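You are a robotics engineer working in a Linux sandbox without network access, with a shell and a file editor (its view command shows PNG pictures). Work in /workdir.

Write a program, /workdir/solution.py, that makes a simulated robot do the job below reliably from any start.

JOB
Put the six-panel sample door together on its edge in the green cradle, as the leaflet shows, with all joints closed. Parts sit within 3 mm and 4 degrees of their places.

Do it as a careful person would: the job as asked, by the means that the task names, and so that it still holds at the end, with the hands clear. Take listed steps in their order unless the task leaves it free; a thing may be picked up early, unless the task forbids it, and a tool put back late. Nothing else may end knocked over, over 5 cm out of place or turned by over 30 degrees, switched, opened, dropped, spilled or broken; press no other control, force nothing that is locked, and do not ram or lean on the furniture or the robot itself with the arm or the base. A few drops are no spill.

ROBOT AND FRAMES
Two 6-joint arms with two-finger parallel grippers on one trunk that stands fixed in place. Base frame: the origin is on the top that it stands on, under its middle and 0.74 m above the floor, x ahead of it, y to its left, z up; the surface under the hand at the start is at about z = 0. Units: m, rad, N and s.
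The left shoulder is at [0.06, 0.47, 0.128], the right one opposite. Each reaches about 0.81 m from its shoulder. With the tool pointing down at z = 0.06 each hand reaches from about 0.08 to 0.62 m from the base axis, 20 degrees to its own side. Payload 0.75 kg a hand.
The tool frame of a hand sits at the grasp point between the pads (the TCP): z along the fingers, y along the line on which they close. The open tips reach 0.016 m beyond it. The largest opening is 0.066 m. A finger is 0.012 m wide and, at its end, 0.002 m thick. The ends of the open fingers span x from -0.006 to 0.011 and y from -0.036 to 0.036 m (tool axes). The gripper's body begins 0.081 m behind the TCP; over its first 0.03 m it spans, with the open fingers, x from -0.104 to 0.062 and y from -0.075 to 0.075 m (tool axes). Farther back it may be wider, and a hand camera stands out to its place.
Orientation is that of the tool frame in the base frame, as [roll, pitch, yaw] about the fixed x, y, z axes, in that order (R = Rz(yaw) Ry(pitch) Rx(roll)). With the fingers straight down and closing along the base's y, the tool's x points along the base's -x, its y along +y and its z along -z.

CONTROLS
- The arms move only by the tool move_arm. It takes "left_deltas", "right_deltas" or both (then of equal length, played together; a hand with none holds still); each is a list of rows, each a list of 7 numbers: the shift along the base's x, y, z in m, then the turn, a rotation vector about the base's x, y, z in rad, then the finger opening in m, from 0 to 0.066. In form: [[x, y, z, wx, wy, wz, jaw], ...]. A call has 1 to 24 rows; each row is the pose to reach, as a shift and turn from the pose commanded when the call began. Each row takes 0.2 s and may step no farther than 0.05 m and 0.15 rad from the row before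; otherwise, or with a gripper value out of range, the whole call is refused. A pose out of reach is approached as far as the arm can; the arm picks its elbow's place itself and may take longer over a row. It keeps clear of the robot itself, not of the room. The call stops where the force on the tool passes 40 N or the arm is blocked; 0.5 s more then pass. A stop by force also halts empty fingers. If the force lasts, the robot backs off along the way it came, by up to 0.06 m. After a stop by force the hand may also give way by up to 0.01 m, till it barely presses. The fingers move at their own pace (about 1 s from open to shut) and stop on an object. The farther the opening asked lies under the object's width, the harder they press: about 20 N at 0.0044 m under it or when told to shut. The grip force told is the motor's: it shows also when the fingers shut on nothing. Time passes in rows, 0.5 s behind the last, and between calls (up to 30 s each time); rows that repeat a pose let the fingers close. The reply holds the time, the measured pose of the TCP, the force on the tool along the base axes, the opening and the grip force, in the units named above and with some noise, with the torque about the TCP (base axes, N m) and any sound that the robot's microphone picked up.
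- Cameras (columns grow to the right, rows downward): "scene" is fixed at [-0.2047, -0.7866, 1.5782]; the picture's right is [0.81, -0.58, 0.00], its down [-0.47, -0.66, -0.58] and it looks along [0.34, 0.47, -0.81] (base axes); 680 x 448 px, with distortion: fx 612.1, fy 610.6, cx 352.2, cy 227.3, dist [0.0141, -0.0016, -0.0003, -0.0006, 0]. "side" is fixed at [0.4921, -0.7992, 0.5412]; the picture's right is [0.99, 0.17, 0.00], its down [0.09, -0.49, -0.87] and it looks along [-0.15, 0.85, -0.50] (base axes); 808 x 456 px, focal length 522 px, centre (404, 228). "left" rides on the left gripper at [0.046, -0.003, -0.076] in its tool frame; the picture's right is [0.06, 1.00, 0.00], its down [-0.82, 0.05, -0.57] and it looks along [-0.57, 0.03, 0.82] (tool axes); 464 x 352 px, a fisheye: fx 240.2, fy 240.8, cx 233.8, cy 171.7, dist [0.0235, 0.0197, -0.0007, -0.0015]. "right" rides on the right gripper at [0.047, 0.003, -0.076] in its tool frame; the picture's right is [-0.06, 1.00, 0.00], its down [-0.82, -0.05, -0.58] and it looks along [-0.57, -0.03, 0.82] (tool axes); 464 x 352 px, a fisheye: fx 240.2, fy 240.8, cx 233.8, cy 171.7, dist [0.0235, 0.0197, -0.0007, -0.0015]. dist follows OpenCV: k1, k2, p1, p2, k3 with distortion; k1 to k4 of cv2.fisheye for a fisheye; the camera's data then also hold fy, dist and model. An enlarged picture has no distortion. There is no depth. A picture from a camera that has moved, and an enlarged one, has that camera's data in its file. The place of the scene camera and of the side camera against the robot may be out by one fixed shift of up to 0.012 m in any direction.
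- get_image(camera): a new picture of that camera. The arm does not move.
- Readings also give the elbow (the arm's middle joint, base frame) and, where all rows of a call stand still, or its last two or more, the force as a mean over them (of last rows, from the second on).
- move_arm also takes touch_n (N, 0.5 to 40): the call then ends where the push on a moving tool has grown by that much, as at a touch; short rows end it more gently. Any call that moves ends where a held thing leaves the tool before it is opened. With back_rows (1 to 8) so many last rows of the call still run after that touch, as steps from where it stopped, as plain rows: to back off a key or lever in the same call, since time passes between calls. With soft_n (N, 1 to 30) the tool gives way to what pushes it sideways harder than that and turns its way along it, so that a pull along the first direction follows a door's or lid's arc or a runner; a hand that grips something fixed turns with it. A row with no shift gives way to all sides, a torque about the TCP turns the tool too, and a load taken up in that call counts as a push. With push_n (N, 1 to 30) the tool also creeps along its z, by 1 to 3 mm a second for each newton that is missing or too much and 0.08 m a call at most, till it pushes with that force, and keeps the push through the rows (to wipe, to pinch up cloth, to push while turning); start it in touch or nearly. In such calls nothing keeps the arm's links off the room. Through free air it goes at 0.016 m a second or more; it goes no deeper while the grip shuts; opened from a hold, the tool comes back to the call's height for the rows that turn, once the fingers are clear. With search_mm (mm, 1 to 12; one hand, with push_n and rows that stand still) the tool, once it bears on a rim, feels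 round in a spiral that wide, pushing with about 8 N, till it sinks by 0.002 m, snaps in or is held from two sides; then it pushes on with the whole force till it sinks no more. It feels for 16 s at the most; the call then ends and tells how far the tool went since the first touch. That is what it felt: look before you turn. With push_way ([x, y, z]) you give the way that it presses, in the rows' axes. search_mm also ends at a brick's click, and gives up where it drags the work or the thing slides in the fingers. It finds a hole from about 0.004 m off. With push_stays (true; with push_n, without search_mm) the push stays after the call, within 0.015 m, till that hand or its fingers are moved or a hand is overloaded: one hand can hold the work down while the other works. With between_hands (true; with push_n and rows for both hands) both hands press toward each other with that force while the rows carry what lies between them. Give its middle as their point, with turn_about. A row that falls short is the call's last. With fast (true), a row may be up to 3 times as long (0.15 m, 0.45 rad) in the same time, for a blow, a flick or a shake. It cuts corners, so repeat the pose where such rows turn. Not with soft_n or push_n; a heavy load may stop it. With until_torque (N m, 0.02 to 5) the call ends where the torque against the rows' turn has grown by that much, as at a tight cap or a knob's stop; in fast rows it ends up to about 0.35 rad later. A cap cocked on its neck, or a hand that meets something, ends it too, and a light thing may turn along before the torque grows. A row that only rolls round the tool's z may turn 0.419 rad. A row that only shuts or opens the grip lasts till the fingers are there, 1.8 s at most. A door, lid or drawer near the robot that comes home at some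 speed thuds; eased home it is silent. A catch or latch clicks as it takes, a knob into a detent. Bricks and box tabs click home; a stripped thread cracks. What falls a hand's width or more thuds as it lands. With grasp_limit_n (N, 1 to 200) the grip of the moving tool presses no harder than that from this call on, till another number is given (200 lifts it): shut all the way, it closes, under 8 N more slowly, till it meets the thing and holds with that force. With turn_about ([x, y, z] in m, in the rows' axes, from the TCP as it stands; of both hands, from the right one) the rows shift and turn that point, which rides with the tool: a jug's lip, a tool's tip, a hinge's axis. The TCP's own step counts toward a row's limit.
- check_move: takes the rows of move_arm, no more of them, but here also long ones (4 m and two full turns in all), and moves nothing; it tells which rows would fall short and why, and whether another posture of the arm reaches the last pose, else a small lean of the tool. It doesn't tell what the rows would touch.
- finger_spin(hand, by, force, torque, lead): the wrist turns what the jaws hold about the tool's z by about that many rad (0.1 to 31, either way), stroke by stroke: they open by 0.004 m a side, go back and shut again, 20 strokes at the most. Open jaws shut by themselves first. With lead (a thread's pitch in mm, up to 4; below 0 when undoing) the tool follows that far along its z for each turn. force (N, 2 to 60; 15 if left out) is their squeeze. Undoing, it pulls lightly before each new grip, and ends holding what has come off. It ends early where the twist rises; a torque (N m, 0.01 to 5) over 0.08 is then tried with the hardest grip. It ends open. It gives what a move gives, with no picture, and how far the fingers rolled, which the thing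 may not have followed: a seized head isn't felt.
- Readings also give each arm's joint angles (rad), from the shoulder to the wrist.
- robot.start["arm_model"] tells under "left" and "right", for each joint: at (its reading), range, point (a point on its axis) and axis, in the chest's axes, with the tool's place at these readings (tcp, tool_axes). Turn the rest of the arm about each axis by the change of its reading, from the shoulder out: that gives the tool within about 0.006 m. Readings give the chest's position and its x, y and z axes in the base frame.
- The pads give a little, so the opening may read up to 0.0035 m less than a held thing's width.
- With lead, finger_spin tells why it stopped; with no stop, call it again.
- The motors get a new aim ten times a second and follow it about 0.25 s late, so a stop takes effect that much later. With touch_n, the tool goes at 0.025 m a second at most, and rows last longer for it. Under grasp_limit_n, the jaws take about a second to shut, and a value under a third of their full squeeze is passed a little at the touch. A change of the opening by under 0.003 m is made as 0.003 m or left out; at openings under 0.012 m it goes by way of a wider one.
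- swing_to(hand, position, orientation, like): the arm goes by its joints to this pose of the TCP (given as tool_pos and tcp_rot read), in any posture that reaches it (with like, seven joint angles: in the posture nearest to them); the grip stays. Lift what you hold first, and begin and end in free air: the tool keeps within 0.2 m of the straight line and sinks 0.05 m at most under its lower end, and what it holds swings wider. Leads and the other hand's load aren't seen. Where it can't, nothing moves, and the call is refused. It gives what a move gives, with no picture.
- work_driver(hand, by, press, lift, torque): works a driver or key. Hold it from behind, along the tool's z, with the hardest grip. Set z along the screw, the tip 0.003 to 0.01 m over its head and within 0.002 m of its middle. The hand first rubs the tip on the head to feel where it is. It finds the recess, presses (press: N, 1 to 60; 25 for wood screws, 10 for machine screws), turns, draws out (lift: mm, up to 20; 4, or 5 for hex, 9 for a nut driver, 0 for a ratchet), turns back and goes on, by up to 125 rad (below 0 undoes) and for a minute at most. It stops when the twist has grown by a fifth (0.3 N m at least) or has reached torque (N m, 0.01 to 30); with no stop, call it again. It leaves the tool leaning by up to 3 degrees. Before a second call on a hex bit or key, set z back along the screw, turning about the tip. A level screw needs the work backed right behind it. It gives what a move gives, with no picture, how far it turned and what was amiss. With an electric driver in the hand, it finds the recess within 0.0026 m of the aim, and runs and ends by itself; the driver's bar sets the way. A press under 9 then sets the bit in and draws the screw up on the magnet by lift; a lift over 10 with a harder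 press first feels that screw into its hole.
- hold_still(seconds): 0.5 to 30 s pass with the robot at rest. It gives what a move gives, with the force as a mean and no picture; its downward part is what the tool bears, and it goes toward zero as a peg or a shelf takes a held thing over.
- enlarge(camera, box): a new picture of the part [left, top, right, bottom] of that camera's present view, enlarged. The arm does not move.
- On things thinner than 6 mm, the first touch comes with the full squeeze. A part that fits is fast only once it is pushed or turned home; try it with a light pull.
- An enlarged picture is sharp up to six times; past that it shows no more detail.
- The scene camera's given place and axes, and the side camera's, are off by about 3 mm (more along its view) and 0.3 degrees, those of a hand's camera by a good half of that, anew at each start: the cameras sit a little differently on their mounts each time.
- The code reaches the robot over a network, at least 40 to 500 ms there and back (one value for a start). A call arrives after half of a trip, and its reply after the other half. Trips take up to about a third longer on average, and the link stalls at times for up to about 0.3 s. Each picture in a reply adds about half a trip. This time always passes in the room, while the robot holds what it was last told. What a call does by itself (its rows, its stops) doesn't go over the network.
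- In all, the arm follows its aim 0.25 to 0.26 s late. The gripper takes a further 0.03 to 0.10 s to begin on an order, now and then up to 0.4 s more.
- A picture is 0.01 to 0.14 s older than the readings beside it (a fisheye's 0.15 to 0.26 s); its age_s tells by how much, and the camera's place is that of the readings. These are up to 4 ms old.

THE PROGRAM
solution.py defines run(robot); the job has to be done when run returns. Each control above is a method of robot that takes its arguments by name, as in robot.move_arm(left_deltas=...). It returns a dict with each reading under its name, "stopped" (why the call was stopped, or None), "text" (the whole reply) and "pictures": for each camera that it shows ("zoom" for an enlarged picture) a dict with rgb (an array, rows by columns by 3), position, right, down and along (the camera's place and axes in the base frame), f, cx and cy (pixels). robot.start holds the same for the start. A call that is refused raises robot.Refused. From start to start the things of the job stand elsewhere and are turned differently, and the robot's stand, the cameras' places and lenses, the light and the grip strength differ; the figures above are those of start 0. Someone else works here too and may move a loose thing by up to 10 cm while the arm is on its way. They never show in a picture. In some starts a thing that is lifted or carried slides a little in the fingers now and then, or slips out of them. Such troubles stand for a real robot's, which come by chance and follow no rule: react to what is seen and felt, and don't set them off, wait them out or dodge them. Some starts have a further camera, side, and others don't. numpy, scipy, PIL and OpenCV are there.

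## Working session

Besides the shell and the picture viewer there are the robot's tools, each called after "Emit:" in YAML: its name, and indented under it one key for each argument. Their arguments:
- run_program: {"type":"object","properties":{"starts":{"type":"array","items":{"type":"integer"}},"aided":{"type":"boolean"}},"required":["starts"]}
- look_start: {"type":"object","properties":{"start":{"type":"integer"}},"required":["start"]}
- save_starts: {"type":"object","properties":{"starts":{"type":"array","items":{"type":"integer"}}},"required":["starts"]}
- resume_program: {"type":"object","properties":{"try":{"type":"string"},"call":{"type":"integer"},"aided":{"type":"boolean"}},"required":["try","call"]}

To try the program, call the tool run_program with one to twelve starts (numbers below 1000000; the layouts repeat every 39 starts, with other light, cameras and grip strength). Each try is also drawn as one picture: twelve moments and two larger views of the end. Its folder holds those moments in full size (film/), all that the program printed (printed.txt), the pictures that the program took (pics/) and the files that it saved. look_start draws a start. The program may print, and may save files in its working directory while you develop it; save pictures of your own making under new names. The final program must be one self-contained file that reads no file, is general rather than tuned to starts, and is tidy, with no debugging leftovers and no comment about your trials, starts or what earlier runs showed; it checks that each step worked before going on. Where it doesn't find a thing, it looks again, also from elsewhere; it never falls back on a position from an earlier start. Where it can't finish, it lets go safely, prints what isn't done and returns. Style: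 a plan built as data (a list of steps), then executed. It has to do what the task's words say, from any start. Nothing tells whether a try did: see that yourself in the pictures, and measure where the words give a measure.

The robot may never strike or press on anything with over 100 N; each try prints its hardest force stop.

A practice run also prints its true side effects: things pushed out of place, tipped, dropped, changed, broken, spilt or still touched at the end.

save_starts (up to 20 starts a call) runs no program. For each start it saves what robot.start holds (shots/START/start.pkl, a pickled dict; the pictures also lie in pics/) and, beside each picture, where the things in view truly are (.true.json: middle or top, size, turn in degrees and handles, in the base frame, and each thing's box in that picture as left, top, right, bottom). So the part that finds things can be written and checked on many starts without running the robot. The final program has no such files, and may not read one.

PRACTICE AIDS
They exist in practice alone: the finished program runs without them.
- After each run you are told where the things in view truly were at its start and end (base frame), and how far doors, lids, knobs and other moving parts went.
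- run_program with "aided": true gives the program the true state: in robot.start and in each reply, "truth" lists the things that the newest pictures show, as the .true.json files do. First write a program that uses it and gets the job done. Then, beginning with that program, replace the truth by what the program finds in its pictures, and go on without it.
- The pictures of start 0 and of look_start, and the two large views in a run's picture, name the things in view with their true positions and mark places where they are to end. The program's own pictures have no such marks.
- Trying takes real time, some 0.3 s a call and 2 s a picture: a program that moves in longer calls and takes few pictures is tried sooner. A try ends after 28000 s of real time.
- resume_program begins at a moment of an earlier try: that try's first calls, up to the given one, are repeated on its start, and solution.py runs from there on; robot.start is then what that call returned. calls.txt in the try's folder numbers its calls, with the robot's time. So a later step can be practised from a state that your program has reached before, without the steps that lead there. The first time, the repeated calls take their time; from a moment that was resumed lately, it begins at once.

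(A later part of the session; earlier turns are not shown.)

```bash
cd /workdir; cat src/80_plan.py src/85_steps.py src/60_space.py
```

```text
# ---------------------------------------------------------------- grips and hand-overs

JAW_ROOM = 12 * MM                      # jaws open by this much more than a part is wide
BACK = 0.045                            # a hand comes in and leaves along its axis by this much
HAND_OVER_COST = 4.0
GRIP = np.dtype([("frame", float, (4, 4)), ("width", float), ("cost", float)])

# Where a part may be held: its faces (half sizes, mm), how far from its middle, and the axes that jaws close along.
FACES = {"stile": ((200, 10, 16), 30, (1, 2)),
         "end rail": ((18, 10, 63), 50, (0, 1)), "middle rail": ((16, 10, 63), 50, (0, 1)),
         "long muntin": ((51.5, 10, 12), 40, (1, 2)), "short muntin": ((27.5, 10, 12), 40, (1, 2)),
         "large panel": ((40.5, 7, 14), 40, (1,)), "small panel": ((16.5, 7, 14), 40, (1,))}
RIMS = ((32, 11, 32.1), 24, (2,))        # a panel that lies flat can only be taken by its long edges


@functools.cache
def all_grips(kind, faces=None):
    """Poses of the tool in a part's axes. It costs to hold with little of the pads or far from the middle."""
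    half, lever, axes = faces or FACES[kind]
    half, grips = np.array(half) * MM, []
    pad = np.array(list(itertools.product(np.linspace(-6, 6, 5), [0], np.linspace(-8, 8, 7)))) * MM
    for axis in axes:
        closing, first = np.eye(3)[axis], np.eye(3)[axis - 1]
        reach = np.minimum(half - 5 * MM, lever * MM) * (1 - closing)
        spots = np.unique(list(itertools.product(*np.linspace(-reach, reach, 5).T)), axis=0)
        for angle, side in itertools.product(range(0, 360, 10), (1, -1)):
            approach = turn(closing * angle * DEG) @ first
            tool = np.c_[np.cross(side * closing, approach), side * closing, approach]
            bare = (np.abs(spots[:, None] + pad @ tool.T) > half).any(2).mean(1)
            costs = 4 * bare + (np.linalg.norm(spots, axis=1) / (lever * MM)) ** 2
            grips += [(pose(spot - tool @ PAD, tool), 2 * half[axis], cost) for spot, cost in zip(spots, costs)]
    grips = np.array(grips, GRIP).view(np.recarray)
    return grips[Boxes.join([PALM.boxes, LENS.boxes]).at(grips.frame).clearance(SHAPES[kind].boxes) > 10 * MM]


def present_grip(part):
    frame = inverse(part.frame)
    return np.array([(frame, 2 * part.shape.high[np.abs(frame[:3, 1]).argmax()], 0)], GRIP).view(np.recarray)


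def is_tight(width):
    return width + JAW_ROOM > WIDE


def priced(grips, costs):
    """Those of the grips that are possible, with more costs added."""
    grips = grips.copy()
    grips.cost += costs
    return grips[np.isfinite(grips.cost)]


@dataclass(frozen=True)
class Leeway:
    """What has to be left free: room around the hand (m), at the joints' ends (rad) and above the door (m)."""
    room: float
    joints: float
    above: float


PLANNED, AS_HELD = Leeway(3 * MM, 0.07, 0.03), Leeway(1.5 * MM, 0.0, 0.01)      # no grip comes out quite as planned


def tightness(clearance, least):
    return np.where(clearance > least, 2 * np.exp((least - np.maximum(clearance, least)) / (2.5 * MM)), np.inf)


def pairings(held, taken):
    """For each pair of grips the cost of handing over from one to the other and going on with that."""
    room = np.zeros((len(held), len(taken)))
    for (i, grip), width in itertools.product(enumerate(held), np.unique(taken.width)):
        chosen = taken.width == width
        room[i, chosen] = hand_boxes(width + JAW_ROOM).at(taken.frame[chosen]).clearance(
            hand_boxes(min(grip.width + JAW_ROOM, WIDE)).at(grip.frame), 0.02)
    return HAND_OVER_COST + tightness(room / 2, 3.5 * MM) + taken.cost


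def levelled(shape, frame):
    """The nearest pose in which a shape lies square on the table."""
    axis = np.abs(frame[2, :3]).argmax()
    up = frame[:3, axis] * np.sign(frame[2, axis])
    return pose([*frame[:2, 3], shape.high[axis]], turn(unit(np.cross(up, EZ)) * np.arccos(min(up[2], 1))) @ frame[:3, :3])


def drawn_back(tools, by=BACK):
    return tools @ pose(-by * EZ)


@dataclass
class Choice:
    """How to hold a part and, if it has to change hands, where and with which grip the other hand takes it."""
    cost: float
    hand: str = None
    grip: np.record = None
    meeting: np.ndarray = None
    next_grip: np.record = None


@dataclass
class Shove:
    """A push with the tips of shut fingers."""
    cost: float
    hand: str = None
    tool: np.ndarray = None     # where it begins, in the part's axes
    way: np.ndarray = None
    far: float = 0              # the part goes
    slack: float = 0            # the fingers go before they touch it


class Planner:
    """Finds the cheapest way to get a part to a goal that it enters from above, past some gates."""

    def __init__(self, belief, part, goal, gates):
        self.belief, self.part, self.goal, self.gates = belief, part, goal, gates
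        self.space = {hand: Space(belief, hand, [part], other_arm=False) for hand in HANDS}
        self.onward = functools.cache(self.onward)

    def reach(self, hand, tools, widths, leeway=PLANNED):
        """The strain and the clearance of a hand at some poses, be it open or shut on the part."""
        angles, strain = self.belief.solve(hand, tools, leeway.joints)
        clearance = np.full(len(tools), -1.0)
        for width in np.unique(widths):
            chosen = np.isfinite(strain) & (widths == width)
            if chosen.any():
                clearance[chosen] = np.min([self.space[hand].clearance(angles[chosen], opening)
                                            for opening in {width, width and min(width + JAW_ROOM, WIDE)}], axis=0)
        return strain, clearance

    def picks(self, hand, frame):
        """The grips with which a hand can take the part from this pose and lift it."""
        flat = family(self.part.kind) == "panel" and abs(frame[2, 1]) > 0.85
        grips = all_grips(self.part.kind, RIMS if flat else None)
        strain, clearance = self.reach(hand, frame @ grips.frame, grips.width)
        grips = priced(grips, np.where(clearance > 2.2 * MM, strain, np.inf))
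        for up, back, least in ((6 * MM, 0, 2 * MM), (0, BACK, 6 * MM), (BACK, 0, 6 * MM)):
            strain, clearance = self.reach(hand, drawn_back(shifted(frame, up * EZ) @ grips.frame, back), grips.width)
            grips = priced(grips, 0.2 * strain + tightness(clearance, least))
        return grips

    def fits(self, hand, frames, widths, leeway=PLANNED):
        """For each grip the cost of fitting the part with it, and how high above its goal the hand must let go."""
        costs, let_go = np.zeros(len(frames)), np.full(len(frames), np.inf)
        going = np.flatnonzero(~is_tight(widths))
        entered = max(self.gates.min() - 0.014, 0)
        for rise in np.r_[self.gates.max() + leeway.above, np.linspace(entered, 0, 1 + int(np.ceil(entered / 0.004)))]:
            strain, clearance = self.reach(hand, shifted(self.goal, rise * EZ) @ frames[going], widths[going], leeway)
            if rise >= entered:
                costs[going] += 0.7 * strain + 0.5 * tightness(clearance, leeway.room)
            going = going[clearance > leeway.room]
            let_go[going] = rise
        return costs + let_go / 0.02 + (let_go / 0.025) ** 2, let_go

    def best_fits(self, hand, grips, leeway=PLANNED):
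        """For each grip the least cost of fitting the part, the half turn that gives it, and the height to let go at."""
        turns = np.array(alike(self.part.kind))
        costs, let_go = np.stack([self.fits(hand, turned @ grips.frame, grips.width, leeway) for turned in turns], 1)
        best = costs.argmin(0), np.arange(len(grips))
        return costs[best], turns[best[0]], let_go[best]

    def some(self, costs, count):
        """The indices of some low costs, not only of the lowest."""
        return np.argsort(costs - 0.6 * self.belief.random.gumbel(size=len(costs)))[:min(count, np.isfinite(costs).sum())]

    def onward(self, hand, hand_overs):
        """Grips of a hand, with the cost of fitting the part after so many hand-overs."""
        grips = all_grips(self.part.kind)
        if hand_overs:
            held, costs, _ = self.meetings(hand, grips, self.onward(other(hand), hand_overs - 1))
            return priced(held, costs.min((0, 2), initial=np.inf))
        grips = priced(grips, self.fits(hand, grips.frame, grips.width)[0])
        grips = grips[self.some(grips.cost, 24)]
        twins = [np.rec.fromarrays([turned @ grips.frame, grips.width, grips.cost], GRIP) for turned in alike(self.part.kind)]
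        return np.concatenate(twins).view(np.recarray)

    def meetings(self, giver, held, taken):
        """Some of the giver's grips, the cost of each hand-over to the others and of all after it, and the part's poses."""
        random = self.belief.random
        held = held[self.some(held.cost, 150)]
        pairs = pairings(held, taken)
        best = self.some(held.cost + pairs.min(1, initial=np.inf), 40)
        held, pairs = held[best], pairs[best]
        frames = random_poses(random, random.uniform([0.18, -0.08, 0.11], [0.38, 0.08, 0.33], (1500, 3)))
        frames = frames[self.part.shape.boxes.at(frames).clearance(self.space[giver].boxes) > 0.035]
        strains = []
        for hand, grips in ((giver, held), (other(giver), taken)):
            tools = frames[:, None] @ grips.frame
            strain = sum(self.belief.solve(hand, drawn_back(tools, back), PLANNED.joints)[1] for back in (0, BACK + 0.02))
            upward, height = np.maximum(tools[..., 2, 2] + 0.3, 0), tools[..., 2, 3] - 0.18
            palm = drawn_back(tools, 0.11)[..., 2, 3] - 0.075 * np.abs(tools[..., 2, 1])
            strains.append(np.where(palm > 0.07, 0.5 * strain + 2 * upward + 3 * height, np.inf).astype(np.float32))
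        return held, strains[0][:, :, None] + strains[1][:, None] + pairs.astype(np.float32), frames

    def can_meet(self, giver, meeting, held, taken):
        bodies = []
        for hand, grip in ((giver, held), (other(giver), taken)):
            angles = self.belief.solve(hand, np.array([meeting @ grip.frame, drawn_back(meeting @ grip.frame)]))[0]
            if self.space[hand].clearance(angles, grip.width + JAW_ROOM).min() < 0.025:
                return False
            bodies.append([self.space[hand].body(hand, at, grip.width + JAW_ROOM) for at in angles])
        return min(a.clearance(b)[0] for a, b in itertools.product(*bodies)) > 7 * MM

    def choose(self, hand, grips, best, leeway=PLANNED):
        """The best choice among these grips of a hand, if it beats the best so far."""
        if not len(grips):
            return best
        many = grips[self.some(grips.cost, 200)]
        costs = many.cost + self.best_fits(hand, many, leeway)[0]
        if costs.min() < best.cost:
            best = Choice(costs.min(), hand, many[costs.argmin()])
        for hand_overs in (1, 2):
            if best.cost < grips.cost.min() + (HAND_OVER_COST + 2) * hand_overs + 2:
                break
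            taken = self.onward(other(hand), hand_overs - 1)
            held, costs, frames = self.meetings(hand, grips, taken)
            costs += held.cost[:, None].astype(np.float32)
            for _ in range(60 if costs.size else 0):
                m, i, j = np.unravel_index(costs.argmin(), costs.shape)
                if costs[m, i, j] >= best.cost:
                    break
                if self.can_meet(hand, frames[m], held[i], taken[j]):
                    best = Choice(costs[m, i, j], hand, held[i], frames[m], taken[j])
                costs[m] = np.inf
        return best

    def pushes(self, hand, way, stops):
        """For each stop along a way that a shut hand can push the part to, the best push."""
        random, part, count = self.belief.random, self.part, 1200
        facing = np.abs(way @ part.frame[:3, :3]) + 1e-6
        face = np.argmin(part.shape.high / facing)
        gaps, leans = random.uniform(0.01, 0.03, count), random.normal(0, 0.4, (count, 3)) * [1, 1, 0]
        tips = part.frame[:3, 3] - np.outer(part.shape.high[face] / facing[face] + gaps, way)
        tips[:, 2] = np.maximum(tips[:, 2] - random.uniform(0, 0.008, count), 5 * MM)
        axes = Rotation.from_rotvec(leans) * Rotation.from_rotvec(random.uniform(0, 2 * np.pi, (count, 1)) * EZ)
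        tools = poses(tips, axes.as_matrix() @ DOWNWARD) @ pose(-TIP)
        costs = 2 * (leans ** 2).sum(1) + 100 * gaps + 60 * (1 - facing[face])
        costs += tightness(hand_boxes(0).at(tools).clearance(part.shape.boxes.at(part.frame)), 3 * MM)

        def effort(shifts, opening):
            strain, clearance = self.reach(hand, poses(shifts, np.eye(3)) @ tools,
                                           np.where(np.isfinite(costs), opening, np.nan), AS_HELD)
            return strain + tightness(clearance, 2 * MM)

        costs += effort([0 * EZ], 0)
        costs += effort([BACK * EZ], WIDE)
        for stop in stops:
            costs += effort(np.outer(gaps + stop - 0.008, way), 0) / len(stops)
            best = costs.argmin()
            if costs[best] == np.inf:
                return
            yield Shove(costs[best], hand, inverse(part.frame) @ tools[best], way, stop, gaps[best] - 0.008)

    def shove(self):
        """The best push over the table, toward a spot where the part can be taken."""
        part, best, stops = self.part, Shove(np.inf), np.arange(21) * 0.02
        around = surroundings(self.belief, [thing for thing in self.belief.things if thing is not part])
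        for angle in range(0, 360, 15):
            way = turn(angle * DEG * EZ) @ unit(self.goal[:3, 0] * [1, 1, 0])
            frames = poses(np.outer(stops, way), np.eye(3)) @ part.frame
            room = np.minimum(part.shape.boxes.at(frames).clearance(around, 0.08),
                              np.minimum(frames[:, 0, 3] - 0.08, frames[:, 1, 3] + 0.55))       # the table's edges
            free = np.cumprod(room[1:] > min(room[0], 8 * MM) - 1.5 * MM - 0.02 * stops[1:]).sum()
            pushes = [push for hand in HANDS if free for push in self.pushes(hand, way, stops[1:1 + min(free, 6)])]
            for end in range(free, 0, -2) if pushes else ():
                push = min((push for push in pushes if push.far <= stops[end]), key=lambda push: push.cost - 150 * push.far)
                ease = min(self.picks(hand, levelled(part.shape, frames[end])).cost.min(initial=25) for hand in HANDS)
                reach = min(np.linalg.norm(chain.shoulder - frames[end, :3, 3]) for chain in self.belief.chain.values())
                cost = (0.3 * push.cost + ease - 60 * room[end] + 15 * abs(reach - 0.42) + 25 * stops[end] - 15 * push.far
                        + 0.5 * self.belief.random.normal())
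                if cost < best.cost:
                    best = replace(push, cost=cost)
        return best


# ---------------------------------------------------------------- the leaflet's steps

@dataclass
class Gate:
    """Where a part may catch on its way down into the door."""
    height: float           # above its place
    play: np.ndarray        # how far out of line it may be there, along the door and through it
    lead: int = 0           # which end goes past it first, if it is too tight for both at once: -1 left, 1 right


@dataclass
class Step:
    name: str
    kind: str
    place: np.ndarray       # in the cradle's axes
    gates: list             # from the top down
    mates: tuple            # the steps whose parts guide it in


def leaflet_steps():
    steps = []

    def add(name, kind, x, z, gates, mates=(), turned=np.eye(4)):
        gates = [Gate(gate[0] * MM, np.array(gate[1:3]) * MM, *gate[3:]) for gate in gates]
        steps.append(Step(name, kind, pose([x * MM, 0, z * MM]) @ turned, gates, tuple(mates)))

    rails = {"left end rail": -END_RAIL_X, "left middle rail": -MIDDLE_RAIL_X,
             "right middle rail": MIDDLE_RAIL_X, "right end rail": END_RAIL_X}
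    bays = list(zip(("left", "middle", "right"), (-BAY_X, 0, BAY_X), itertools.pairwise(rails)))
    tenon, end_tenon = [(20, 4, 2), (13, 2, 3)], [(20, 2.2, 2), (13, 2, 3)]

    add("bottom stile", "stile", 0, 28, [(21, 5, 2.8), (18, 3, 4)])
    for name, x in rails.items():
        kind = name.split(maxsplit=1)[1]
        add(name, kind, x, 107, end_tenon if kind == "end rail" else tenon, ["bottom stile"], spin(EZ, 180 * (x > 0)))
    for bay, x, mates in bays:
        add(f"lower {bay} panel", "large panel" if x else "small panel", x, 69.5,
            [(152.5, 3, 2.5), (132.5, 2.5, 1.4)], mates)
    for bay, x, mates in bays:
        add(f"{bay} muntin", "long muntin" if x else "short muntin", x, 107,
            [(88, 3.5, 2.5), (75, 2, 3, -1 if x < 0 else 1), (68.3, 2.5, 2)], mates)
    for bay, x, mates in bays:
        add(f"upper {bay} panel", "large panel" if x else "small panel", x, 144.5,
            [(77.5, 3, 2.5), (57.5, 2.5, 1.4)], mates)
    add("top stile", "stile", 0, 186, end_tenon, rails, spin(EX, 180))
    return steps


PLAN = leaflet_steps()


# ---------------------------------------------------------------- free space, routes and viewpoints

def other(hand):
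    return HANDS[1 - HANDS.index(hand)]


def surroundings(belief, things):
    """The boxes of what stands on the table: walls, the robot's post and feet, and these things."""
    feet = [FOOT.at(pose(chain.shoulder)) for chain in belief.chain.values()]
    return Boxes.join([WALLS.at(pose(belief.corner)), POST, *feet]
                      + [thing.shape.boxes.at(belief.frame(thing)) for thing in things])


class Space:
    """What one arm has to keep clear of."""

    def __init__(self, belief, hand, without=(), also=(), other_arm=True):
        self.belief, self.hand = belief, hand
        things = [thing for thing in belief.things
                  if thing not in without and thing.holder != hand and (other_arm or not thing.holder)]
        self.boxes = Boxes.join([SLAB, surroundings(belief, things), *also])
        if other_arm:
            self.avoid(other(hand), [belief.angles[other(hand)]])

    def body(self, hand, angles, opening, load=None):
        """An arm's boxes at some readings; the load's boxes are given in the tool's axes."""
        upper, fore, tool = self.belief.links(hand, angles)
        gripper = hand_boxes(opening) if load is None else Boxes.join([hand_boxes(opening), load])
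        return Boxes.join([UPPER_ARM.boxes.at(upper), FOREARM.boxes.at(fore), gripper.at(tool)])

    def avoid(self, hand, postures):
        """Keeps clear of the other arm in these postures too."""
        bodies = [self.body(hand, angles, self.belief.opening[hand]) for angles in postures]
        self.boxes = Boxes.join([self.boxes] + bodies)

    def clearance(self, angles, opening, load=None):
        return self.body(self.hand, angles, opening, load).clearance(self.boxes)

    def present(self, angles):
        """The clearance with the jaws and the load as they are now."""
        held = self.belief.held_by(self.hand)
        return self.clearance(angles, self.belief.opening[self.hand], held and held.shape.boxes.at(held.frame))

    def stopovers(self, ends):
        """Postures that a route may lead through: above its ends, drawn back from them, and at random."""
        belief, random = self.belief, self.belief.random
        inward = belief.chain[self.hand].shoulder * [1, 1, 0]
        tools = [shifted(tool, up * EZ + back * unit(inward - tool[:3, 3] * [1, 1, 0]) - out * tool[:3, 2])
                 for tool in belief.tool(self.hand, ends)
                 for up, back, out in itertools.product((0, 0.05, 0.11, 0.19), (0, 0.1), (0, 0.06))][1:]
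        angles, strain = belief.solve(self.hand, np.array(tools))
        share = random.random((120, 6))
        scattered = share * ends[0] + (1 - share) * ends[1] + random.normal(0, 0.3, (120, 6)) - [0, 0.2, 0, 0, 0, 0]
        angles = np.vstack([angles[np.isfinite(strain)], scattered])
        return angles[np.isfinite(belief.solve(self.hand, belief.tool(self.hand, angles))[1]) & (angles[:, 4] > 0.25)]

    def route(self, goal, margin=0.025):
        """Corners of a free way through joint space, from a road map whose edges are checked as needed."""
        ends = np.array([self.belief.angles[self.hand], goal])
        allowed = self.present(ends) - 1.5 * MM
        nodes = self.stopovers(ends)
        nodes = np.vstack([ends, nodes[self.present(nodes) > np.minimum(margin, allowed.max() + 0.01)]])
        lengths = np.linalg.norm((nodes[:, None] - nodes) * [1, 1, 1, 0.5, 0.6, 0.4], axis=2) + 0.2
        if self.belief.held_by(self.hand):      # a load is carried low
            heights = self.belief.tool(self.hand, nodes)[:, 2, 3]
            lengths *= 1 + 5 * (heights[:, None] + heights)
        checked = set()
        for _ in range(400):
            far, before = dijkstra(lengths, indices=0, return_predecessors=True)
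            if not np.isfinite(far[1]):
                break
            way = [1]
            while way[0]:
                way.insert(0, before[way[0]])
            for a, b in set(zip(way, way[1:])) - checked:
                path = np.linspace(nodes[a], nodes[b], 3 + int(np.abs(nodes[a] - nodes[b]).max() / 0.035))
                need = (allowed + 0.04 * np.linalg.norm(path[:, None] - ends, axis=2)).min(1)
                if (self.present(path) < np.minimum(margin, need)).any():
                    lengths[a, b] = lengths[b, a] = np.inf
                    break
                checked.add((a, b))
            else:
                return nodes[way[1:]]
        if margin > 0.015:
            return self.route(goal, 0.012)
        raise NoWay(f"the {self.hand} arm has no free way")

    def viewpoints(self, points, way, within=25, far=(0.17, 0.30)):
        """Postures, the best first, in which the camera sees these points, looking about this way."""
        belief, random, count = self.belief, self.belief.random, 1500
        aside = random.normal(0, within * DEG, (count, 3))
        along = unit(unit(np.asarray(way, float)) + aside)
        distance = random.uniform(*far, count)
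        side = unit(np.cross(along, random.normal(size=(count, 3))))
        axes = np.stack([np.cross(side, along), side, along], axis=2) @ turn(12 * DEG * EY)
        eyes = points.mean(0) - distance[:, None] * along
        tools = poses(eyes - axes @ belief.lens(self.hand)[:3, 3], axes)
        angles, cost = belief.solve(self.hand, tools)
        cost += 0.5 * (aside ** 2).sum(1) / (within * DEG) ** 2 + 10 * distance
        cost += 0.4 * np.linalg.norm(angles - belief.angles[self.hand], axis=1)
        rays = (points - eyes[:, None]) @ axes
        pitch = np.arctan2(-rays[..., 0], rays[..., 2]) / DEG      # between the picture's top and the fingertips
        cost += 0.5 * np.maximum(np.abs(pitch - 11) - 13, 0).mean(1)
        best = np.argsort(cost)[:min(200, np.isfinite(cost).sum())]
        best = best[self.present(angles[best]) > 0.028][:25] if len(best) else best
        bodies = [(thing.shape, belief.frame(thing)) for thing in belief.things]
        bodies += belief.robot_bodies(other(self.hand), False)
        for index in best:
            depth = cast_scene(bodies, eyes[index], points - eyes[index])[0]
            cost[index] += 6 * np.mean((1 - depth) * distance[index] > 0.025)
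        return angles[best[np.argsort(cost[best])]]
```

```bash
cd /workdir; cat src/40_belief.py; cat dev/wrap.py
```

```text
# ---------------------------------------------------------------- what is believed

STOCK = {"cradle": 1, "leaflet": 1, "rest": 2, "stile": 2, "end rail": 2, "middle rail": 2,
         "long muntin": 2, "short muntin": 1, "large panel": 4, "small panel": 2}
FIXTURES, PARTS = list(STOCK)[:3], list(STOCK)[3:]
MADE_OF = {wood: [kind for kind in PARTS if SHAPES[kind].material[0] == wood] for wood in (OAK, WALNUT)}


class Thing:
    """Its frame is in the base frame or, while a hand holds it, in that hand's tool frame."""

    def __init__(self, kind, frame, rows):
        self.kind, self.shape, self.frame, self.rows = kind, SHAPES[kind], frame, rows
        self.holder = None
        self.place = None       # its place in the door, once it is there
        self.groove_seen = False

    @property
    def is_loose(self):
        return self.place is None and self.kind not in ("cradle", "leaflet")


def without(cov, rows):
    return np.delete(np.delete(cov, rows, 0), rows, 1)


class Belief:
    """A Kalman filter over the errors of both arms and the poses of all things.

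    An arm has 24 errors: of its joints, its foot, its camera's mount, and a wobble of the tool that
    is forgotten as the arm moves on. A thing's error is a small shift and turn in its own axes.
    """
    OFFSETS, FOOT, WOBBLE, MOUNT = range(4)
    PRIOR = np.array([np.array([1.5, 0.8, 0.8, 3.5, 2.0, 1.5]) * DEG, spread(4, 0.4),
                      spread(0.6, 0.15), spread(2, 0.2)])
    NOISE = spread(0.1, 0.04)       # of one reading

    def __init__(self, start):
        self.chain = {hand: Chain(start, hand) for hand in HANDS}
        self.errors = np.zeros((len(HANDS), 4, 6))
        self.cov = np.diag(np.tile(self.PRIOR.ravel(), len(HANDS)) ** 2)
        self.things, self.angles, self.opening = [], {}, {}
        self.corner = np.array([0.74, 0.58, 0])     # of the walls; the nearest it can be, until it is seen
        self.random = np.random.default_rng(0)
        self.mount = {hand: inverse(read_tool(start, hand)) @ camera_frame(start["pictures"][hand]) for hand in HANDS}
        for hand in HANDS:
            self.angles[hand] = self.chain[hand].solve(read_tool(start, hand))[0]
            self.opening[hand] = start[hand + "_gripper_width"]

    # -- the arms

    @staticmethod
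    def rows(hand, group):
        first = 24 * HANDS.index(hand) + 6 * group
        return slice(first, first + 6)

    def error(self, hand, group):
        return self.errors[HANDS.index(hand), group]

    def foot(self, hand):
        shoulder = pose(self.chain[hand].shoulder)
        return shoulder @ nudge(self.error(hand, self.FOOT)) @ inverse(shoulder)

    def links(self, hand, angles=None):
        """Where the upper arm, the forearm and the tool truly are at these readings."""
        angles = self.angles[hand] if angles is None else angles
        upper, fore, tool = self.chain[hand].links(angles + self.error(hand, self.OFFSETS))
        foot = self.foot(hand)
        return foot @ upper, foot @ fore, foot @ tool @ nudge(self.error(hand, self.WOBBLE))

    def tool(self, hand, angles=None):
        return self.links(hand, angles)[2]

    def lens(self, hand):
        return self.mount[hand] @ nudge(self.error(hand, self.MOUNT))

    def camera(self, hand):
        return self.tool(hand) @ self.lens(hand)

    def solve(self, hand, tools, reserve=0.0):
        """The readings at which the tool truly has these poses, and the strain of those postures."""
        chain = self.chain[hand]
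        angles, spare = chain.solve(inverse(self.foot(hand)) @ tools @ inverse(nudge(self.error(hand, self.WOBBLE))))
        angles = angles - self.error(hand, self.OFFSETS)
        return angles, chain.strain(angles, spare, reserve)

    def tool_gain(self, hand):
        """The tool's twist about the base origin for each error."""
        chain, gain = self.chain[hand], np.zeros((6, len(self.cov)))
        gain[:, self.rows(hand, self.OFFSETS)] = chain.twists(self.angles[hand] + self.error(hand, self.OFFSETS))
        gain[:, self.rows(hand, self.FOOT)] = adjoint(pose(chain.shoulder))
        gain[:, self.rows(hand, self.WOBBLE)] = adjoint(self.tool(hand))
        return gain

    def camera_gain(self, hand):
        gain = self.tool_gain(hand)
        gain[:, self.rows(hand, self.MOUNT)] = adjoint(self.camera(hand))
        return gain

    def note_tool(self, hand, read):
        """Takes in a new reading of the tool's pose."""
        angles = self.chain[hand].solve(read)[0]
        kept = np.exp(-np.linalg.norm(angles - self.angles[hand]) / 0.6)
        rows = self.rows(hand, self.WOBBLE)
        self.error(hand, self.WOBBLE)[:] *= kept
        self.cov[rows] *= kept
        self.cov[:, rows] *= kept
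        self.loosen(rows, np.hypot(self.PRIOR[self.WOBBLE] * np.sqrt(1 - kept ** 2), self.NOISE))
        self.angles[hand] = angles

    def set_arms(self, angles, opening):
        for hand in HANDS:
            self.note_tool(hand, self.chain[hand].tool(angles[hand]))
        self.opening = dict(opening)

    def robot_bodies(self, hand, own_view):
        upper, fore, tool = self.links(hand)
        fingers = [(FINGER, tool @ frame) for frame in finger_frames(self.opening[hand])]
        return fingers + [(PALM, tool), (UPPER_ARM, upper), (FOREARM, fore)] + ([] if own_view else [(LENS, tool)])

    # -- the things

    def add(self, kind, frame, doubt):
        thing = Thing(kind, frame, slice(len(self.cov), len(self.cov) + 6))
        self.cov = np.pad(self.cov, (0, 6))
        self.things.append(thing)
        self.loosen(thing.rows, doubt)
        return thing

    def remove(self, thing):
        self.cov = without(self.cov, thing.rows)
        self.things.remove(thing)
        for index, other in enumerate(self.things):
            first = self.errors.size + 6 * index
            other.rows = slice(first, first + 6)

    def count(self, kind, which=bool):
        return sum(thing.kind == kind and which(thing) for thing in self.things)

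    def lacking(self, kinds=STOCK):
        return [kind for kind in kinds if self.count(kind) < STOCK[kind]]

    def frame(self, thing):
        return self.tool(thing.holder) @ thing.frame if thing.holder else thing.frame

    def gain(self, thing):
        gain = self.tool_gain(thing.holder) if thing.holder else np.zeros((6, len(self.cov)))
        gain[:, thing.rows] = adjoint(self.frame(thing))
        return gain

    def held_by(self, hand):
        return next((thing for thing in self.things if thing.holder == hand), None)

    def hand_to(self, thing, holder):
        """From now on the thing goes with this hand, or stays where it is if there is none."""
        frame, gain = self.frame(thing), self.gain(thing)
        change = np.eye(len(self.cov))
        change[thing.rows] = adjoint(inverse(frame)) @ (gain - self.tool_gain(holder) if holder else gain)
        self.cov = change @ self.cov @ change.T
        thing.holder, thing.frame = holder, inverse(self.tool(holder)) @ frame if holder else frame

    def turn_over(self, thing, half_turn):
        change = np.eye(len(self.cov))
        change[thing.rows, thing.rows] = adjoint(inverse(half_turn))
        self.cov = change @ self.cov @ change.T
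        thing.frame = thing.frame @ half_turn

    def loosen(self, rows, doubt):
        self.cov[rows, rows] += np.diag(doubt ** 2)

    def loosen_thing(self, thing, doubt, about=None):
        """The thing may have moved by this much in the axes of a frame: the base's at its middle, if none is given."""
        frame = self.frame(thing)
        gain = adjoint(inverse(frame) @ (pose(frame[:3, 3]) if about is None else about)) * doubt
        self.cov[thing.rows, thing.rows] += gain @ gain.T

    def apply(self, change):
        self.errors = self.errors + change[:self.errors.size].reshape(self.errors.shape)
        for thing in self.things:
            thing.frame = thing.frame @ nudge(change[thing.rows])

    def measure(self, gain, miss, doubt):
        """Takes in that gain @ errors = miss, to within doubt."""
        kalman = self.cov @ gain.T @ np.linalg.inv(gain @ self.cov @ gain.T + np.diag(doubt ** 2))
        self.apply(kalman @ miss)
        self.cov = self.cov - kalman @ gain @ self.cov

    def put(self, thing, base, place, doubt):
        """Whatever was known of a thing, it now has this place on another, to within doubt."""
        change = np.eye(len(self.cov))
        thing.frame = base.frame @ place
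        change[thing.rows] = adjoint(inverse(thing.frame)) @ self.gain(base)
        self.cov = change @ self.cov @ change.T
        self.loosen(thing.rows, doubt)

    def tie(self, thing, base, place, doubt):
        """Takes in that a thing has this place on another, to within doubt."""
        gain = adjoint(inverse(thing.frame)) @ (self.gain(thing) - self.gain(base))
        self.measure(gain, gap(inverse(thing.frame) @ base.frame @ place, np.eye(4)), doubt)

    def note_grasp(self, thing, hand):
        """The thing now goes with this hand, square between its pads."""
        self.hand_to(thing, hand)
        pads = self.tool(hand) @ pose(PAD)
        self.loosen_thing(thing, spread((0.8, 2, 0.8), (3, 1.5, 3)), pads)
        held = inverse(pose(PAD)) @ thing.frame
        normal = max(np.r_[held[:3, :3].T, -held[:3, :3].T], key=lambda axis: axis[1])
        lean = np.cross(normal, EY)
        gain = adjoint(inverse(pads)) @ (self.gain(thing) - self.tool_gain(hand))
        self.measure(gain[[1, 3, 5]], np.array([-held[:3, 3] @ normal, lean[0], lean[2]]), spread(0.5, 1)[[1, 3, 5]])

    def loosen_grip(self, thing, slide, swing):
        """A held thing may have slid by so many mm and swung by so many degrees between the pads."""
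        self.loosen_thing(thing, spread((slide, 0.2, slide), (0.35, swing, 0.35)), self.tool(thing.holder) @ pose(PAD))

    def copy(self):
        twin = copy.copy(self)
        twin.errors, twin.cov, twin.things = self.errors.copy(), self.cov.copy(), list(map(copy.copy, self.things))
        twin.angles, twin.opening = dict(self.angles), dict(self.opening)
        return twin

    # -- pictures

    def bodies(self, viewer):
        robot = [body for hand in HANDS for body in self.robot_bodies(hand, hand == viewer)]
        return [(thing.shape, self.frame(thing)) for thing in self.things] + robot

    def edges(self, picture, root, wanted):
        """The edges that a picture should show, and by how many pixels each error in root's columns shifts them."""
        edges = Edges(picture, self.camera(picture.hand), self.bodies(picture.hand), wanted)
        gain, eye = np.zeros((len(edges.body), root.shape[1])), self.camera_gain(picture.hand)
        for index in np.unique(edges.body):
            chosen = edges.body == index
            gain[chosen] = edges.rows[chosen] @ ((self.gain(self.things[index]) - eye) @ root)
        return edges, gain

    def fit(self, picture, wanted):
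        """The errors that fit a picture best, their covariance, the fit's score and each thing's support."""
        root = np.linalg.cholesky(self.cov + 1e-13 * np.eye(len(self.cov)))
        u, left_out = np.zeros(len(root)), []
        for attempt in range(3):
            trial = self.copy()
            trial.apply(root @ u)
            edges, gain = trial.edges(picture, root, wanted)
            if len(gain) < 8:
                return None
            offset, doubt, before = -gain @ u, np.linalg.norm(gain, axis=1), gain @ u
            edges.seek(np.clip(3 * doubt, 6, 110 if attempt == 0 else 12))
            starts = [u]
            if attempt == 0 and np.percentile(doubt / edges.blur, 90) > 2:
                sizes, ways = np.linalg.eigh(gain.T @ gain)
                ways = ways[:, sizes > 1]
                starts += list(guess_widely(edges, gain @ ways, offset, self.random) @ ways.T)
            use = ~np.isin(edges.body, left_out)
            fits = [settle(edges, gain, offset, start, (4, 3, 2, 1.5, 1.5), use) for start in starts]
            scores = [edges.score(offset + gain @ fit[0], 1.5 * edges.blur) - 0.5 * fit[0] @ fit[0] for fit in fits]
            u, information, matched = fits[int(np.argmax(scores))]
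            support = edges.support(matched)
            poor = [index for index, share in support.items() if share < 0.35]
            if poor == left_out and np.abs(gain @ u - before).max() < 3:
                break
            left_out = poor
        merit = max(scores) - np.where(edges.mixed, 0.25, 0.14).sum()
        return Fit(root @ u, root @ np.linalg.solve(information, root.T), merit, support, edges, matched)

    def see(self, picture):
        """Takes in a picture. Gives the support of each thing that it should show well.

        Loose things that it does not show where expected may have slid a little, on the table or in the fingers.
        """
        everything = range(len(self.things))
        fit = self.fit(picture, everything) if self.things else None
        if fit is None:
            return {}
        trial = self.copy()
        poor = [trial.things[index] for index, share in fit.support.items() if share < 0.55]
        poor = [thing for thing in poor if thing.is_loose]
        for thing in poor:
            if thing.holder:
                trial.loosen_grip(thing, 5, 8)
            else:
                trial.loosen_thing(thing, spread((4, 4, 1.5), 2))
        second = poor and trial.fit(picture, everything)
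        if second and second.merit > fit.merit + 1.5:
            fit = second
        if max(fit.support.values(), default=0) > 0.45:
            self.take(fit)
        return {self.things[index]: share for index, share in fit.support.items()}

    def take(self, fit):
        self.apply(fit.change)
        self.cov = fit.cov


@dataclass
class Fit:
    change: np.ndarray
    cov: np.ndarray
    merit: float        # above 0 if its edges are found more often than by chance
    support: dict
    edges: Edges
    matched: np.ndarray


def read_tool(reply, hand):
    return pose(reply[hand + "_tool_pos"], Rotation.from_euler("xyz", reply[hand + "_tcp_rot"]).as_matrix())
# dev harness: logs to files, overlays, checkpoints
import os; os.environ['OMP_NUM_THREADS']='1'; os.environ['OPENBLAS_NUM_THREADS']='1'
import sys,time,pickle,traceback,glob; sys.path.insert(0,'/workdir/dev')
from belief0 import *
cv2.setNumThreads(1)
class D: dump=1; sd=0; n=0; clock=0; job=None; truth=None; f=None; depth=0; reply=None; pics=True; t0=time.time()
def log(*a):
    if D.f is None: D.f=open('log.txt','w')
    print(f'{D.n:4d} {D.clock:6.1f} '+' '*D.depth+' '.join(str(x) for x in a),file=D.f,flush=True)
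def r1(v,k=1): return '['+' '.join(f'{x:.{k}f}' for x in np.ravel(v))+']'
def six(e): return r1(np.asarray(e)/spread(1,1))
def record(*a):
    with open('rec.pkl','ab') as f: pickle.dump(a,f)
def records(run):
    out=[]
    with open(f'/workdir/runs/{run}/rec.pkl','rb') as f:
        while True:
            try: out.append(pickle.load(f))
            except EOFError: return out
def drop_now(kw):
    """practice only: opens the jaws somewhere in a carry, to exercise the recovery"""
    h='left' if 'left_deltas' in kw else 'right'; rows=kw[h+'_deltas']; st=getattr(D,'step',None)
    if not (D.job and st and st.name in getattr(D,'drops',()) and D.job.belief.held_by(h) and rows[0][6]==0 and len(rows)>8 and getattr(D,'carrying',0)): return False
    if D.rng.random()<0.35: return False
    k=int(D.rng.integers(1,len(rows)-5)); w=min(D.job.belief.opening[h]+.016,.066)
    kw[h+'_deltas']=rows[:k]+[rows[k][:6]+[w],rows[k+1][:6]+[w]]+[rows[k+1][:6]+[w]]*2+[rows[k+1][:6]+[0.]]*2; D.drops.remove(st.name); return True
class R:
    def __init__(s,robot,start=None): s.r=robot; s.start=start or robot.start; s.Refused=robot.Refused
    def __getattr__(s,k):
        def f(**kw):
            fake=k=='move_arm' and drop_now(kw)
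            o=getattr(s.r,k)(**kw); D.n+=1
            if fake: o=dict(o,stopped='the held thing left the tool (TEST)')
            D.n+=0; D.clock=o.get('clock',D.clock)
            if o.get('truth'): D.truth=o['truth']
            record('call',D.n,k,kw,{a:b for a,b in o.items() if a not in('pictures','truth')},{c:{a:b for a,b in p.items() if a!='rgb'} for c,p in o.get('pictures',{}).items()})
            if k=='move_arm':
                D.reply=o; h='left' if 'left_deltas' in kw else 'right'
                t=[l for l in o['text'].splitlines() if 'sound' in l.lower() or 'short' in l.lower() or 'heard' in l.lower()]
                if o['stopped'] or t: log('!!',h,o['stopped'],t,'F',r1(o[h+'_contact_force']))
            return o
        return f
def short(a):
    if isinstance(a,Step): return a.name
    if isinstance(a,Thing): return a.kind
    if isinstance(a,str): return a
    if isinstance(a,Choice): return f'cost {a.cost:.1f} {a.hand} w{a.grip.width*1e3:.0f} at {r1(carry(a.grip.frame,PAD)*1e3,0)} z{r1(a.grip.frame[:3,2],2)}'+('' if a.meeting is None else f' meet {r1(a.meeting[:3,3]*1e3,0)} next w{a.next_grip.width*1e3:.0f} at {r1(carry(a.next_grip.frame,PAD)*1e3,0)} z{r1(a.next_grip.frame[:3,2],2)}')
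    return ''
def traced(cls,name,result=False):
    f=getattr(cls,name)
    def g(*a,**k):
        log(name,*[short(x) for x in a if short(x)]); D.depth+=1
        try:
            r=f(*a,**k)
            if result: log('->',r)
            return r
        except Trouble as e: log('TROUBLE in',name,e); raise
        finally: D.depth-=1
    setattr(cls,name,g)
    if cls is door: globals()[name]=g
def state(B):
    out=[]; st=getattr(D,'step',None)
    for t in B.things:
        if t.holder or (st and t.place is not None and t not in D.job.placed.values()):
            cr=D.job.door.frame; s=''
            if st and st.kind==t.kind and all(m in D.job.placed for m in st.mates):
                F=inverse(cr)@B.frame(t); G=inverse(cr)@D.job.goal(st)
                e=min((gap(F,G@S) for S in alike(t.kind)),key=lambda e:np.linalg.norm(e[3:]))
                if np.linalg.norm(e[3:])<.5 and np.linalg.norm(e[:2])<.03:
                    J=adjoint(inverse(pose(B.frame(t)[:3,3],cr[:3,:3])))@(B.gain(t)-B.gain(D.job.door))
                    s='off '+six(e)+(' sd '+six(np.sqrt(np.diag(J@B.cov@J.T))) if D.sd else '')
            out.append(s)
    return ' '.join(out)
def freeze(B):
    b=B.copy()
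    for t in b.things: t.shape=None
    return b
def thaw(b):
    for t in b.things: t.shape=SHAPES[t.kind]
    return b
def load_see(run,n):
    b,p,png=pickle.load(open(f'/workdir/runs/{run}/see/{n:04d}.pkl','rb')); p.rgb=cv2.imdecode(png,1).astype(np.float32)+4
    return thaw(b),p
_see=Belief.see
def see(B,pic):
    if D.job is None or B is not D.job.belief or getattr(D,'quiet',0): return _see(B,pic)
    if D.dump:
        os.makedirs('see',exist_ok=True); p=copy.copy(pic); p.rgb=None
        pickle.dump((freeze(B),p,cv2.imencode('.png',np.clip(pic.rgb-3.5,0,255).astype(np.uint8))[1]),open(f'see/{D.n:04d}.pkl','wb'))
    keep={}; _fit=Belief.fit; _take=Belief.take
    def fit(b,p,w): f=_fit(b,p,w); keep.setdefault('f',f); return f
    def take(b,f): keep['2']=f is not keep['f']; keep['f']=f; _take(b,f)
    Belief.fit=fit; Belief.take=take; held={t:t.frame.copy() for t in B.things if t.holder}; tool=B.tool(pic.hand)
    try: sup=_see(B,pic)
    finally: Belief.fit=_fit; Belief.take=_take
    f=keep.get('f')
    if D.pics:
        os.makedirs('ov',exist_ok=True); im=draw(pic,f.edges,f.matched) if f else np.clip(pic.rgb,0,255).astype(np.uint8)
        cv2.putText(im,f'{D.n} {pic.hand[0]}',(4,16),0,.55,(255,255,0),1,cv2.LINE_AA); Image.fromarray(im).save(f'ov/{D.n:04d}.jpg',quality=88)
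    log('see',pic.hand[0]+'2'*keep.get('2',0),' '.join(f"{'*' if t.holder else ''}{t.kind.replace(' ','')[:6]}:{v*10:.0f}" for t,v in sup.items() if t.holder or v<.6),
        'dT',r1(np.array([np.linalg.norm(x) for x in gap(B.tool(pic.hand),tool).reshape(2,3)])/[MM,DEG]),*['slip '+six(gap(t.frame@pose(carry(inverse(F),PAD)),F@pose(carry(inverse(F),PAD)))) for t,F in held.items()],state(B))
    return sup
Belief.see=see
_review=Search.review
def review(s):
    D.quiet=1
    try: _review(s)
    finally: D.quiet=0
Search.review=review
_settle=Arm.settle
def settle_(s,goal,within,focus=np.eye(4),**k):
    n=D.n; e0=gap(s.tool@focus,goal@focus); r=_settle(s,goal,within,focus,**k); log('settle',D.n-n,f'{r:.1f}',six(e0),'->',six(gap(s.tool@focus,goal@focus))); return r
Arm.settle=settle_
_jaw=Arm.set_jaw
def set_jaw(s,o):
    r=_jaw(s,o); log('jaw',s.hand[0],f'{o*1e3:.0f} -> {s.opening*1e3:.1f} F {D.reply[s.hand+"_finger_force"]}'); return r
Arm.set_jaw=set_jaw
_follow=Arm.follow
def follow(s,path,pace=1.0,free=True,**k):
    q0=s.angles; c0=s.chain.solve(s.command)[0]; sag=s.softness.learnt
    r=_follow(s,path,pace,free,**k)
    record('follow',D.n,s.hand,q0,c0,np.array(path[-2:]),None,s.angles,sag,pace,free,getattr(s.belief.held_by(s.hand),'kind',None),r)
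    if not free: log('push',s.hand[0],'lag',six(gap(s.chain.tool(s.angles),s.chain.tool(path[-1]))),'F',r1(D.reply[s.hand+'_contact_force']),state(s.belief))
    return r
Arm.follow=follow
for n in('survey','shove','track_down','straddle','pick','hand_over','grasp','relocate','find_groove','let_go','press_down','put_down','find_in_door','find_in_hand','check_door','stripes','is_seated'):
    if hasattr(door,n): traced(door,n,n in('stripes','is_seated','check_door'))
_relocate=door.relocate
def relocate(job,step,part):
    checkpoint(job,f'{PLAN_INDEX[step.name]}_{job.belief.things.index(part)}_{D.n}'); log('LOST',part.kind,r1(job.belief.frame(part)[:3,3]*1e3,0))
    old=set(job.belief.things); _relocate(job,step,part)
    for t in set(job.belief.things)-old: log('FOUND',t.kind,r1(t.frame[:3,3]*1e3,0),'up',r1(t.frame[2,:3],2))
door.relocate=relocate; PLAN_INDEX={s.name:i for i,s in enumerate(PLAN)}
traced(Fitting,'approach')
_go=Bench.go
def go(b,*a):
    D.carrying=1
    try: return _go(b,*a)
    finally: D.carrying=0
Bench.go=go
_stroke=Fitting.stroke
def stroke(s,gates):
    log('stroke',[round(g.height*1e3) for g in gates],'aim',r1(s.aim.best(gates)*1e3)); r=_stroke(s,gates); log('stroked',r,r1(s.offsets()*1e3)); return r
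Fitting.stroke=stroke
door.print=lambda *a: log('CAUGHT',*a)
def checkpoint(job,tag):
    rs={h:a.robot for h,a in job.arms.items()}
    for a in job.arms.values(): a.robot=None
    os.makedirs('ck',exist_ok=True); sh=[(t,t.shape) for t in job.belief.things]
    for t,_ in sh: t.shape=None
    pickle.dump((job,D.n),open(f'ck/{tag}.pkl','wb'))
    for t,s in sh: t.shape=s
    for h,a in job.arms.items(): a.robot=rs[h]
    log('CHECKPOINT',tag)
def restore(path,robot=None):
    job,n=pickle.load(open(path,'rb'))
    for t in job.belief.things:
        t.shape=SHAPES[t.kind]
        for k,v in vars(Thing(t.kind,None,None)).items(): vars(t).setdefault(k,v)
    for a in job.arms.values():
        if len(a.softness.cov)==12: a.softness.cov=np.pad(a.softness.cov,(0,6))
    if robot is not None:
        for a in job.arms.values(): a.robot=robot
        D.n=n; D.job=job
    return job
def begin(robot):
    """a new job, or the checkpoint that fits a resumed try"""
    r=R(robot)
    if 'arm_model' in robot.start and robot.start.get('clock',0)<1:
        record('start',{a:b for a,b in robot.start.items() if a!='pictures'},{c:{a:b for a,b in p.items() if a!='rgb'} for c,p in robot.start['pictures'].items()})
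        D.job=Bench(r); return D.job,None
    def miss(p):
        b=restore(p).belief; return sum(np.linalg.norm(b.chain[h].tool(b.angles[h])-read_tool(robot.start,h)) for h in HANDS)
    path=min(open('/workdir/dev/resume.txt').read().split(),key=miss); return restore(path,r),os.path.basename(path)[:-4]

def load_views(run,B,lo,hi):
    """the Views of a run between two call numbers"""
    views=[]; last=None; recs=records(run); first=next(r[1] for r in recs if r[0]=='call')
    files=sorted(glob.glob(f'/workdir/runs/{run}/pics/*_zoom.png'),key=lambda f:int(os.path.basename(f).split('_')[0]))
    calls=[r for r in recs if r[0]=='call']; zooms=[r for r in calls if r[2]=='enlarge']; files=files[len(files)-len(zooms):]; F={r[1]:f for r,f in zip(zooms,files)}
    for _,n,k,kw,o,pics in calls:
        if k=='move_arm': last=o
        elif lo<=n<=hi and last:
            d=dict(pics['zoom'],rgb=np.array(Image.open(F[n]).convert('RGB'))); b=B.copy()
            for h in HANDS: b.angles[h]=b.chain[h].solve(read_tool(last,h))[0]; b.opening[h]=last[h+'_gripper_width']
            v=View(b,Picture(kw['camera'],d)); v.n=n; views.append(v)
    return views
def overlay(B,views,size=None):
    ims=[]
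    for v in views:
        f=v.recall(B.copy()).fit(v.picture,range(len(B.things)))
        im=draw(v.picture,f.edges,f.matched) if f else v.picture.rgb.clip(0,255).astype(np.uint8)
        cv2.putText(im,str(getattr(v,'n','')),(4,16),0,.55,(255,255,0),1,cv2.LINE_AA); ims.append(im)
    return ims
def compare(B,s,skip=()):
    TB=true_bodies(s); pairs=[]
    for t in B.things:
        c=[T for k,T in TB if k==t.kind and np.linalg.norm(t.frame[:3,3]-T[:3,3])<.03]
        if c and not t.holder and t.place is None: pairs.append((t,min(c,key=lambda T:np.linalg.norm(t.frame[:3,3]-T[:3,3]))))
    a=np.array([T[:2,3]@[1,1j] for t,T in pairs]); b=np.array([t.frame[:2,3]@[1,1j] for t,T in pairs]); r=((a-a.mean())*np.conj(b-b.mean())).sum(); r/=abs(r)
    sh=a.mean()-r*b.mean(); G=pose([sh.real,sh.imag,0])@spin(EZ,np.degrees(np.angle(r))); bad=[]; worst=np.zeros(6)
    for t,T in pairs:
        e=min((gap(G@t.frame@S,T) for S in HALF_TURNS),key=lambda e:np.linalg.norm(e[3:]))/spread(1,1)
        if np.abs(e[:3]).max()>2.5 or np.abs(e[3:]).max()>3: bad.append(f'{t.kind}{r1(T[:2,3]*1e3,0)}{r1(e,0)}')
        else: worst=np.maximum(worst,np.abs(e))
    return f'n{len(pairs)} gauge {(a-b).mean()*1e3:.0f} {np.degrees(np.angle(r)):.1f} worst {r1(worst)} BAD {" ".join(bad)}'
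```

```bash
cd /workdir; ls runs | grep 031; cat dev/lv.sh; W=150 bash dev/lv.sh 031_start37 0 200 | head -70
```

```text
031_start31
031_start32
031_start34
031_start35
031_start36
031_start37
031_start38
031_start39
#!/bin/bash
# compact log view: lv.sh RUN FROM TO [pattern]
awk -v a=$2 -v b=$3 '$1+0>=a && $1+0<=b && $1 ~ /^[0-9]+$/' /workdir/runs/$1/log.txt | grep -E "${4:-.}" | grep -v 'CHECKPOINT' | sed -E 's/^ *([0-9]+) +[0-9.]+ /\1/; s/-0\.0/0/g; s/([ [-])0\.0/\10/g; s/([ [-])0\./\1./g; s/  +/ /g' | cut -c1-${W:-150}
0STEP 0 bottom stile
0survey
14 surprise l 31
53 track_down
123 track_down
149find_groove stile
149 stripes stile
151 see l dT [.2 .1] 
152 -> 064198494
152 stripes stile
155 see l dT [.8 .1] 
156 -> .30462193
156pick stile cost 6.5 left w32 at [30 3 0] z[-.17 -.98 00] meet [296 60 192] next w20 at [-15 0 6] z[.64 00 -.77]
156 grasp left stile
157 jaw l 66 -> 65.9 F 0
160 see l dT [.5 .1] 
161 jaw l 44 -> 44.1 F .1
163 see l dT [.3 .1] 
164 surprise l 31
165 settle 2 .5 [-1.1 .7 4.8 0 0 0] -> [-.1 .8 .2 -.2 -.4 .1]
166 push l lag [.5 1.0 -1.0 .1 .2 -.1] F [.1 1.1 .5] 
167 see l dT [.4 .1] 
168 settle 1 .8 [.1 4.2 -1.0 1.0 .2 -.1] -> [1.0 .5 -.2 0 0 0]
169 jaw l 0 -> 31.7 F 32.7
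170 push l lag [.6 .2 -1.2 .2 0 .1] F [-.5 -.4 -2.8] 
171 see l *stile:9 dT [.5 .2] slip [-1.0 .1 .3 .1 0 .1] 
171hand_over stile cost 4.7 left w32 at [32 2 -0] z[-.17 -.98 00] meet [324 5 124] next w20 at [-15 0 6] z[.64 00 -.77]
173 see l *stile:9 dT [.4 .1] slip [-.5 0 0 .1 -.2 0] 
173 grasp right stile
174 jaw r 66 -> 65.9 F .1
176 see r2 *stile:9 dT [.2 .2] slip [-3.3 -.9 0 .1 1.1 .3] 
177 jaw r 32 -> 31.9 F .1
179 see r *stile:9 dT [.3 .1] slip [.1 .8 .1 -.6 0 .4] 
180 settle 1 .9 [-.2 -4.2 1.3 .3 .9 .2] -> [1.4 -1.0 .1 0 0 -.1]
181 push r lag [.7 .2 -1.0 0 .2 -.1] F [.2 .9 .3] 
182 see r *stile:9 dT [.1 .1] slip [.1 .1 0 -.1 0 .1] 
182 settle 0 .9 [.6 0 -1.1 .1 .4 -.1] -> [.6 0 -1.1 .1 .4 -.1]
183 jaw r 0 -> 19.4 F 32.7
183 let_go left
184 jaw l 44 -> 43.7 F .1
185 push l lag [-.7 -1.7 .4 -.3 0 -.1] F [.3 -1.4 .5] 
186 see r *stile:9 dT [.1 .1] slip [-.1 -.1 -.2 -.4 -.2 -1.0] 
187approach
189 see r *stile:9 dT [.4 .1] slip [-1.8 .1 1.7 -.4 .4 .6] off [-3.6 -.9 50.4 -.5 -.6 -.1]
190 surprise l 42
191 see l *stile:6 dT [.3 .2] slip [.3 -.2 .6 .4 .4 .5] off [-3.3 -.4 49.9 -.6 -1.0 -.8]
192 see r *stile:9 dT [.1 0] slip [-.4 0 0 -.2 0 -.3] off [-3.6 -.6 50.1 -.6 -.9 -.5]
194 see l *stile:7 dT [.1 .1] slip [0 0 0 .1 0 0] off [-.1 .5 30.3 -.2 -.2 0]
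195 see r *stile:9 dT [.5 0] slip [-.1 .1 .1 0 0 0] off [-.2 0 30.6 -.2 -.2 0]
195stroke [21, 18] aim [0 0]
197settle 2 .9 [0 .1 6.6 -.2 .2 0] -> [-.1 -.2 -1.3 0 0 -.2]
198push r lag [-.2 -1.0 1.9 .1 -.2 .1] F [-1.2 -1.0 -.1] off [.9 -.2 13.4 .2 .1 .1]
199see l *stile:7 dT [.1 .1] slip [-1.0 -.2 .3 .4 1.8 0] off [-.5 .4 13.5 .5 -1.7 -.2]
200see r *stile:9 dT [.5 .1] slip [.7 .1 .2 .1 -.2 -.1] off [-.4 .1 13.3 .5 -1.6 -.2]
200stroked False [.1 .9 7.9 0 -.5 18.8]
200stroke [21, 18] aim [0 .2]
```

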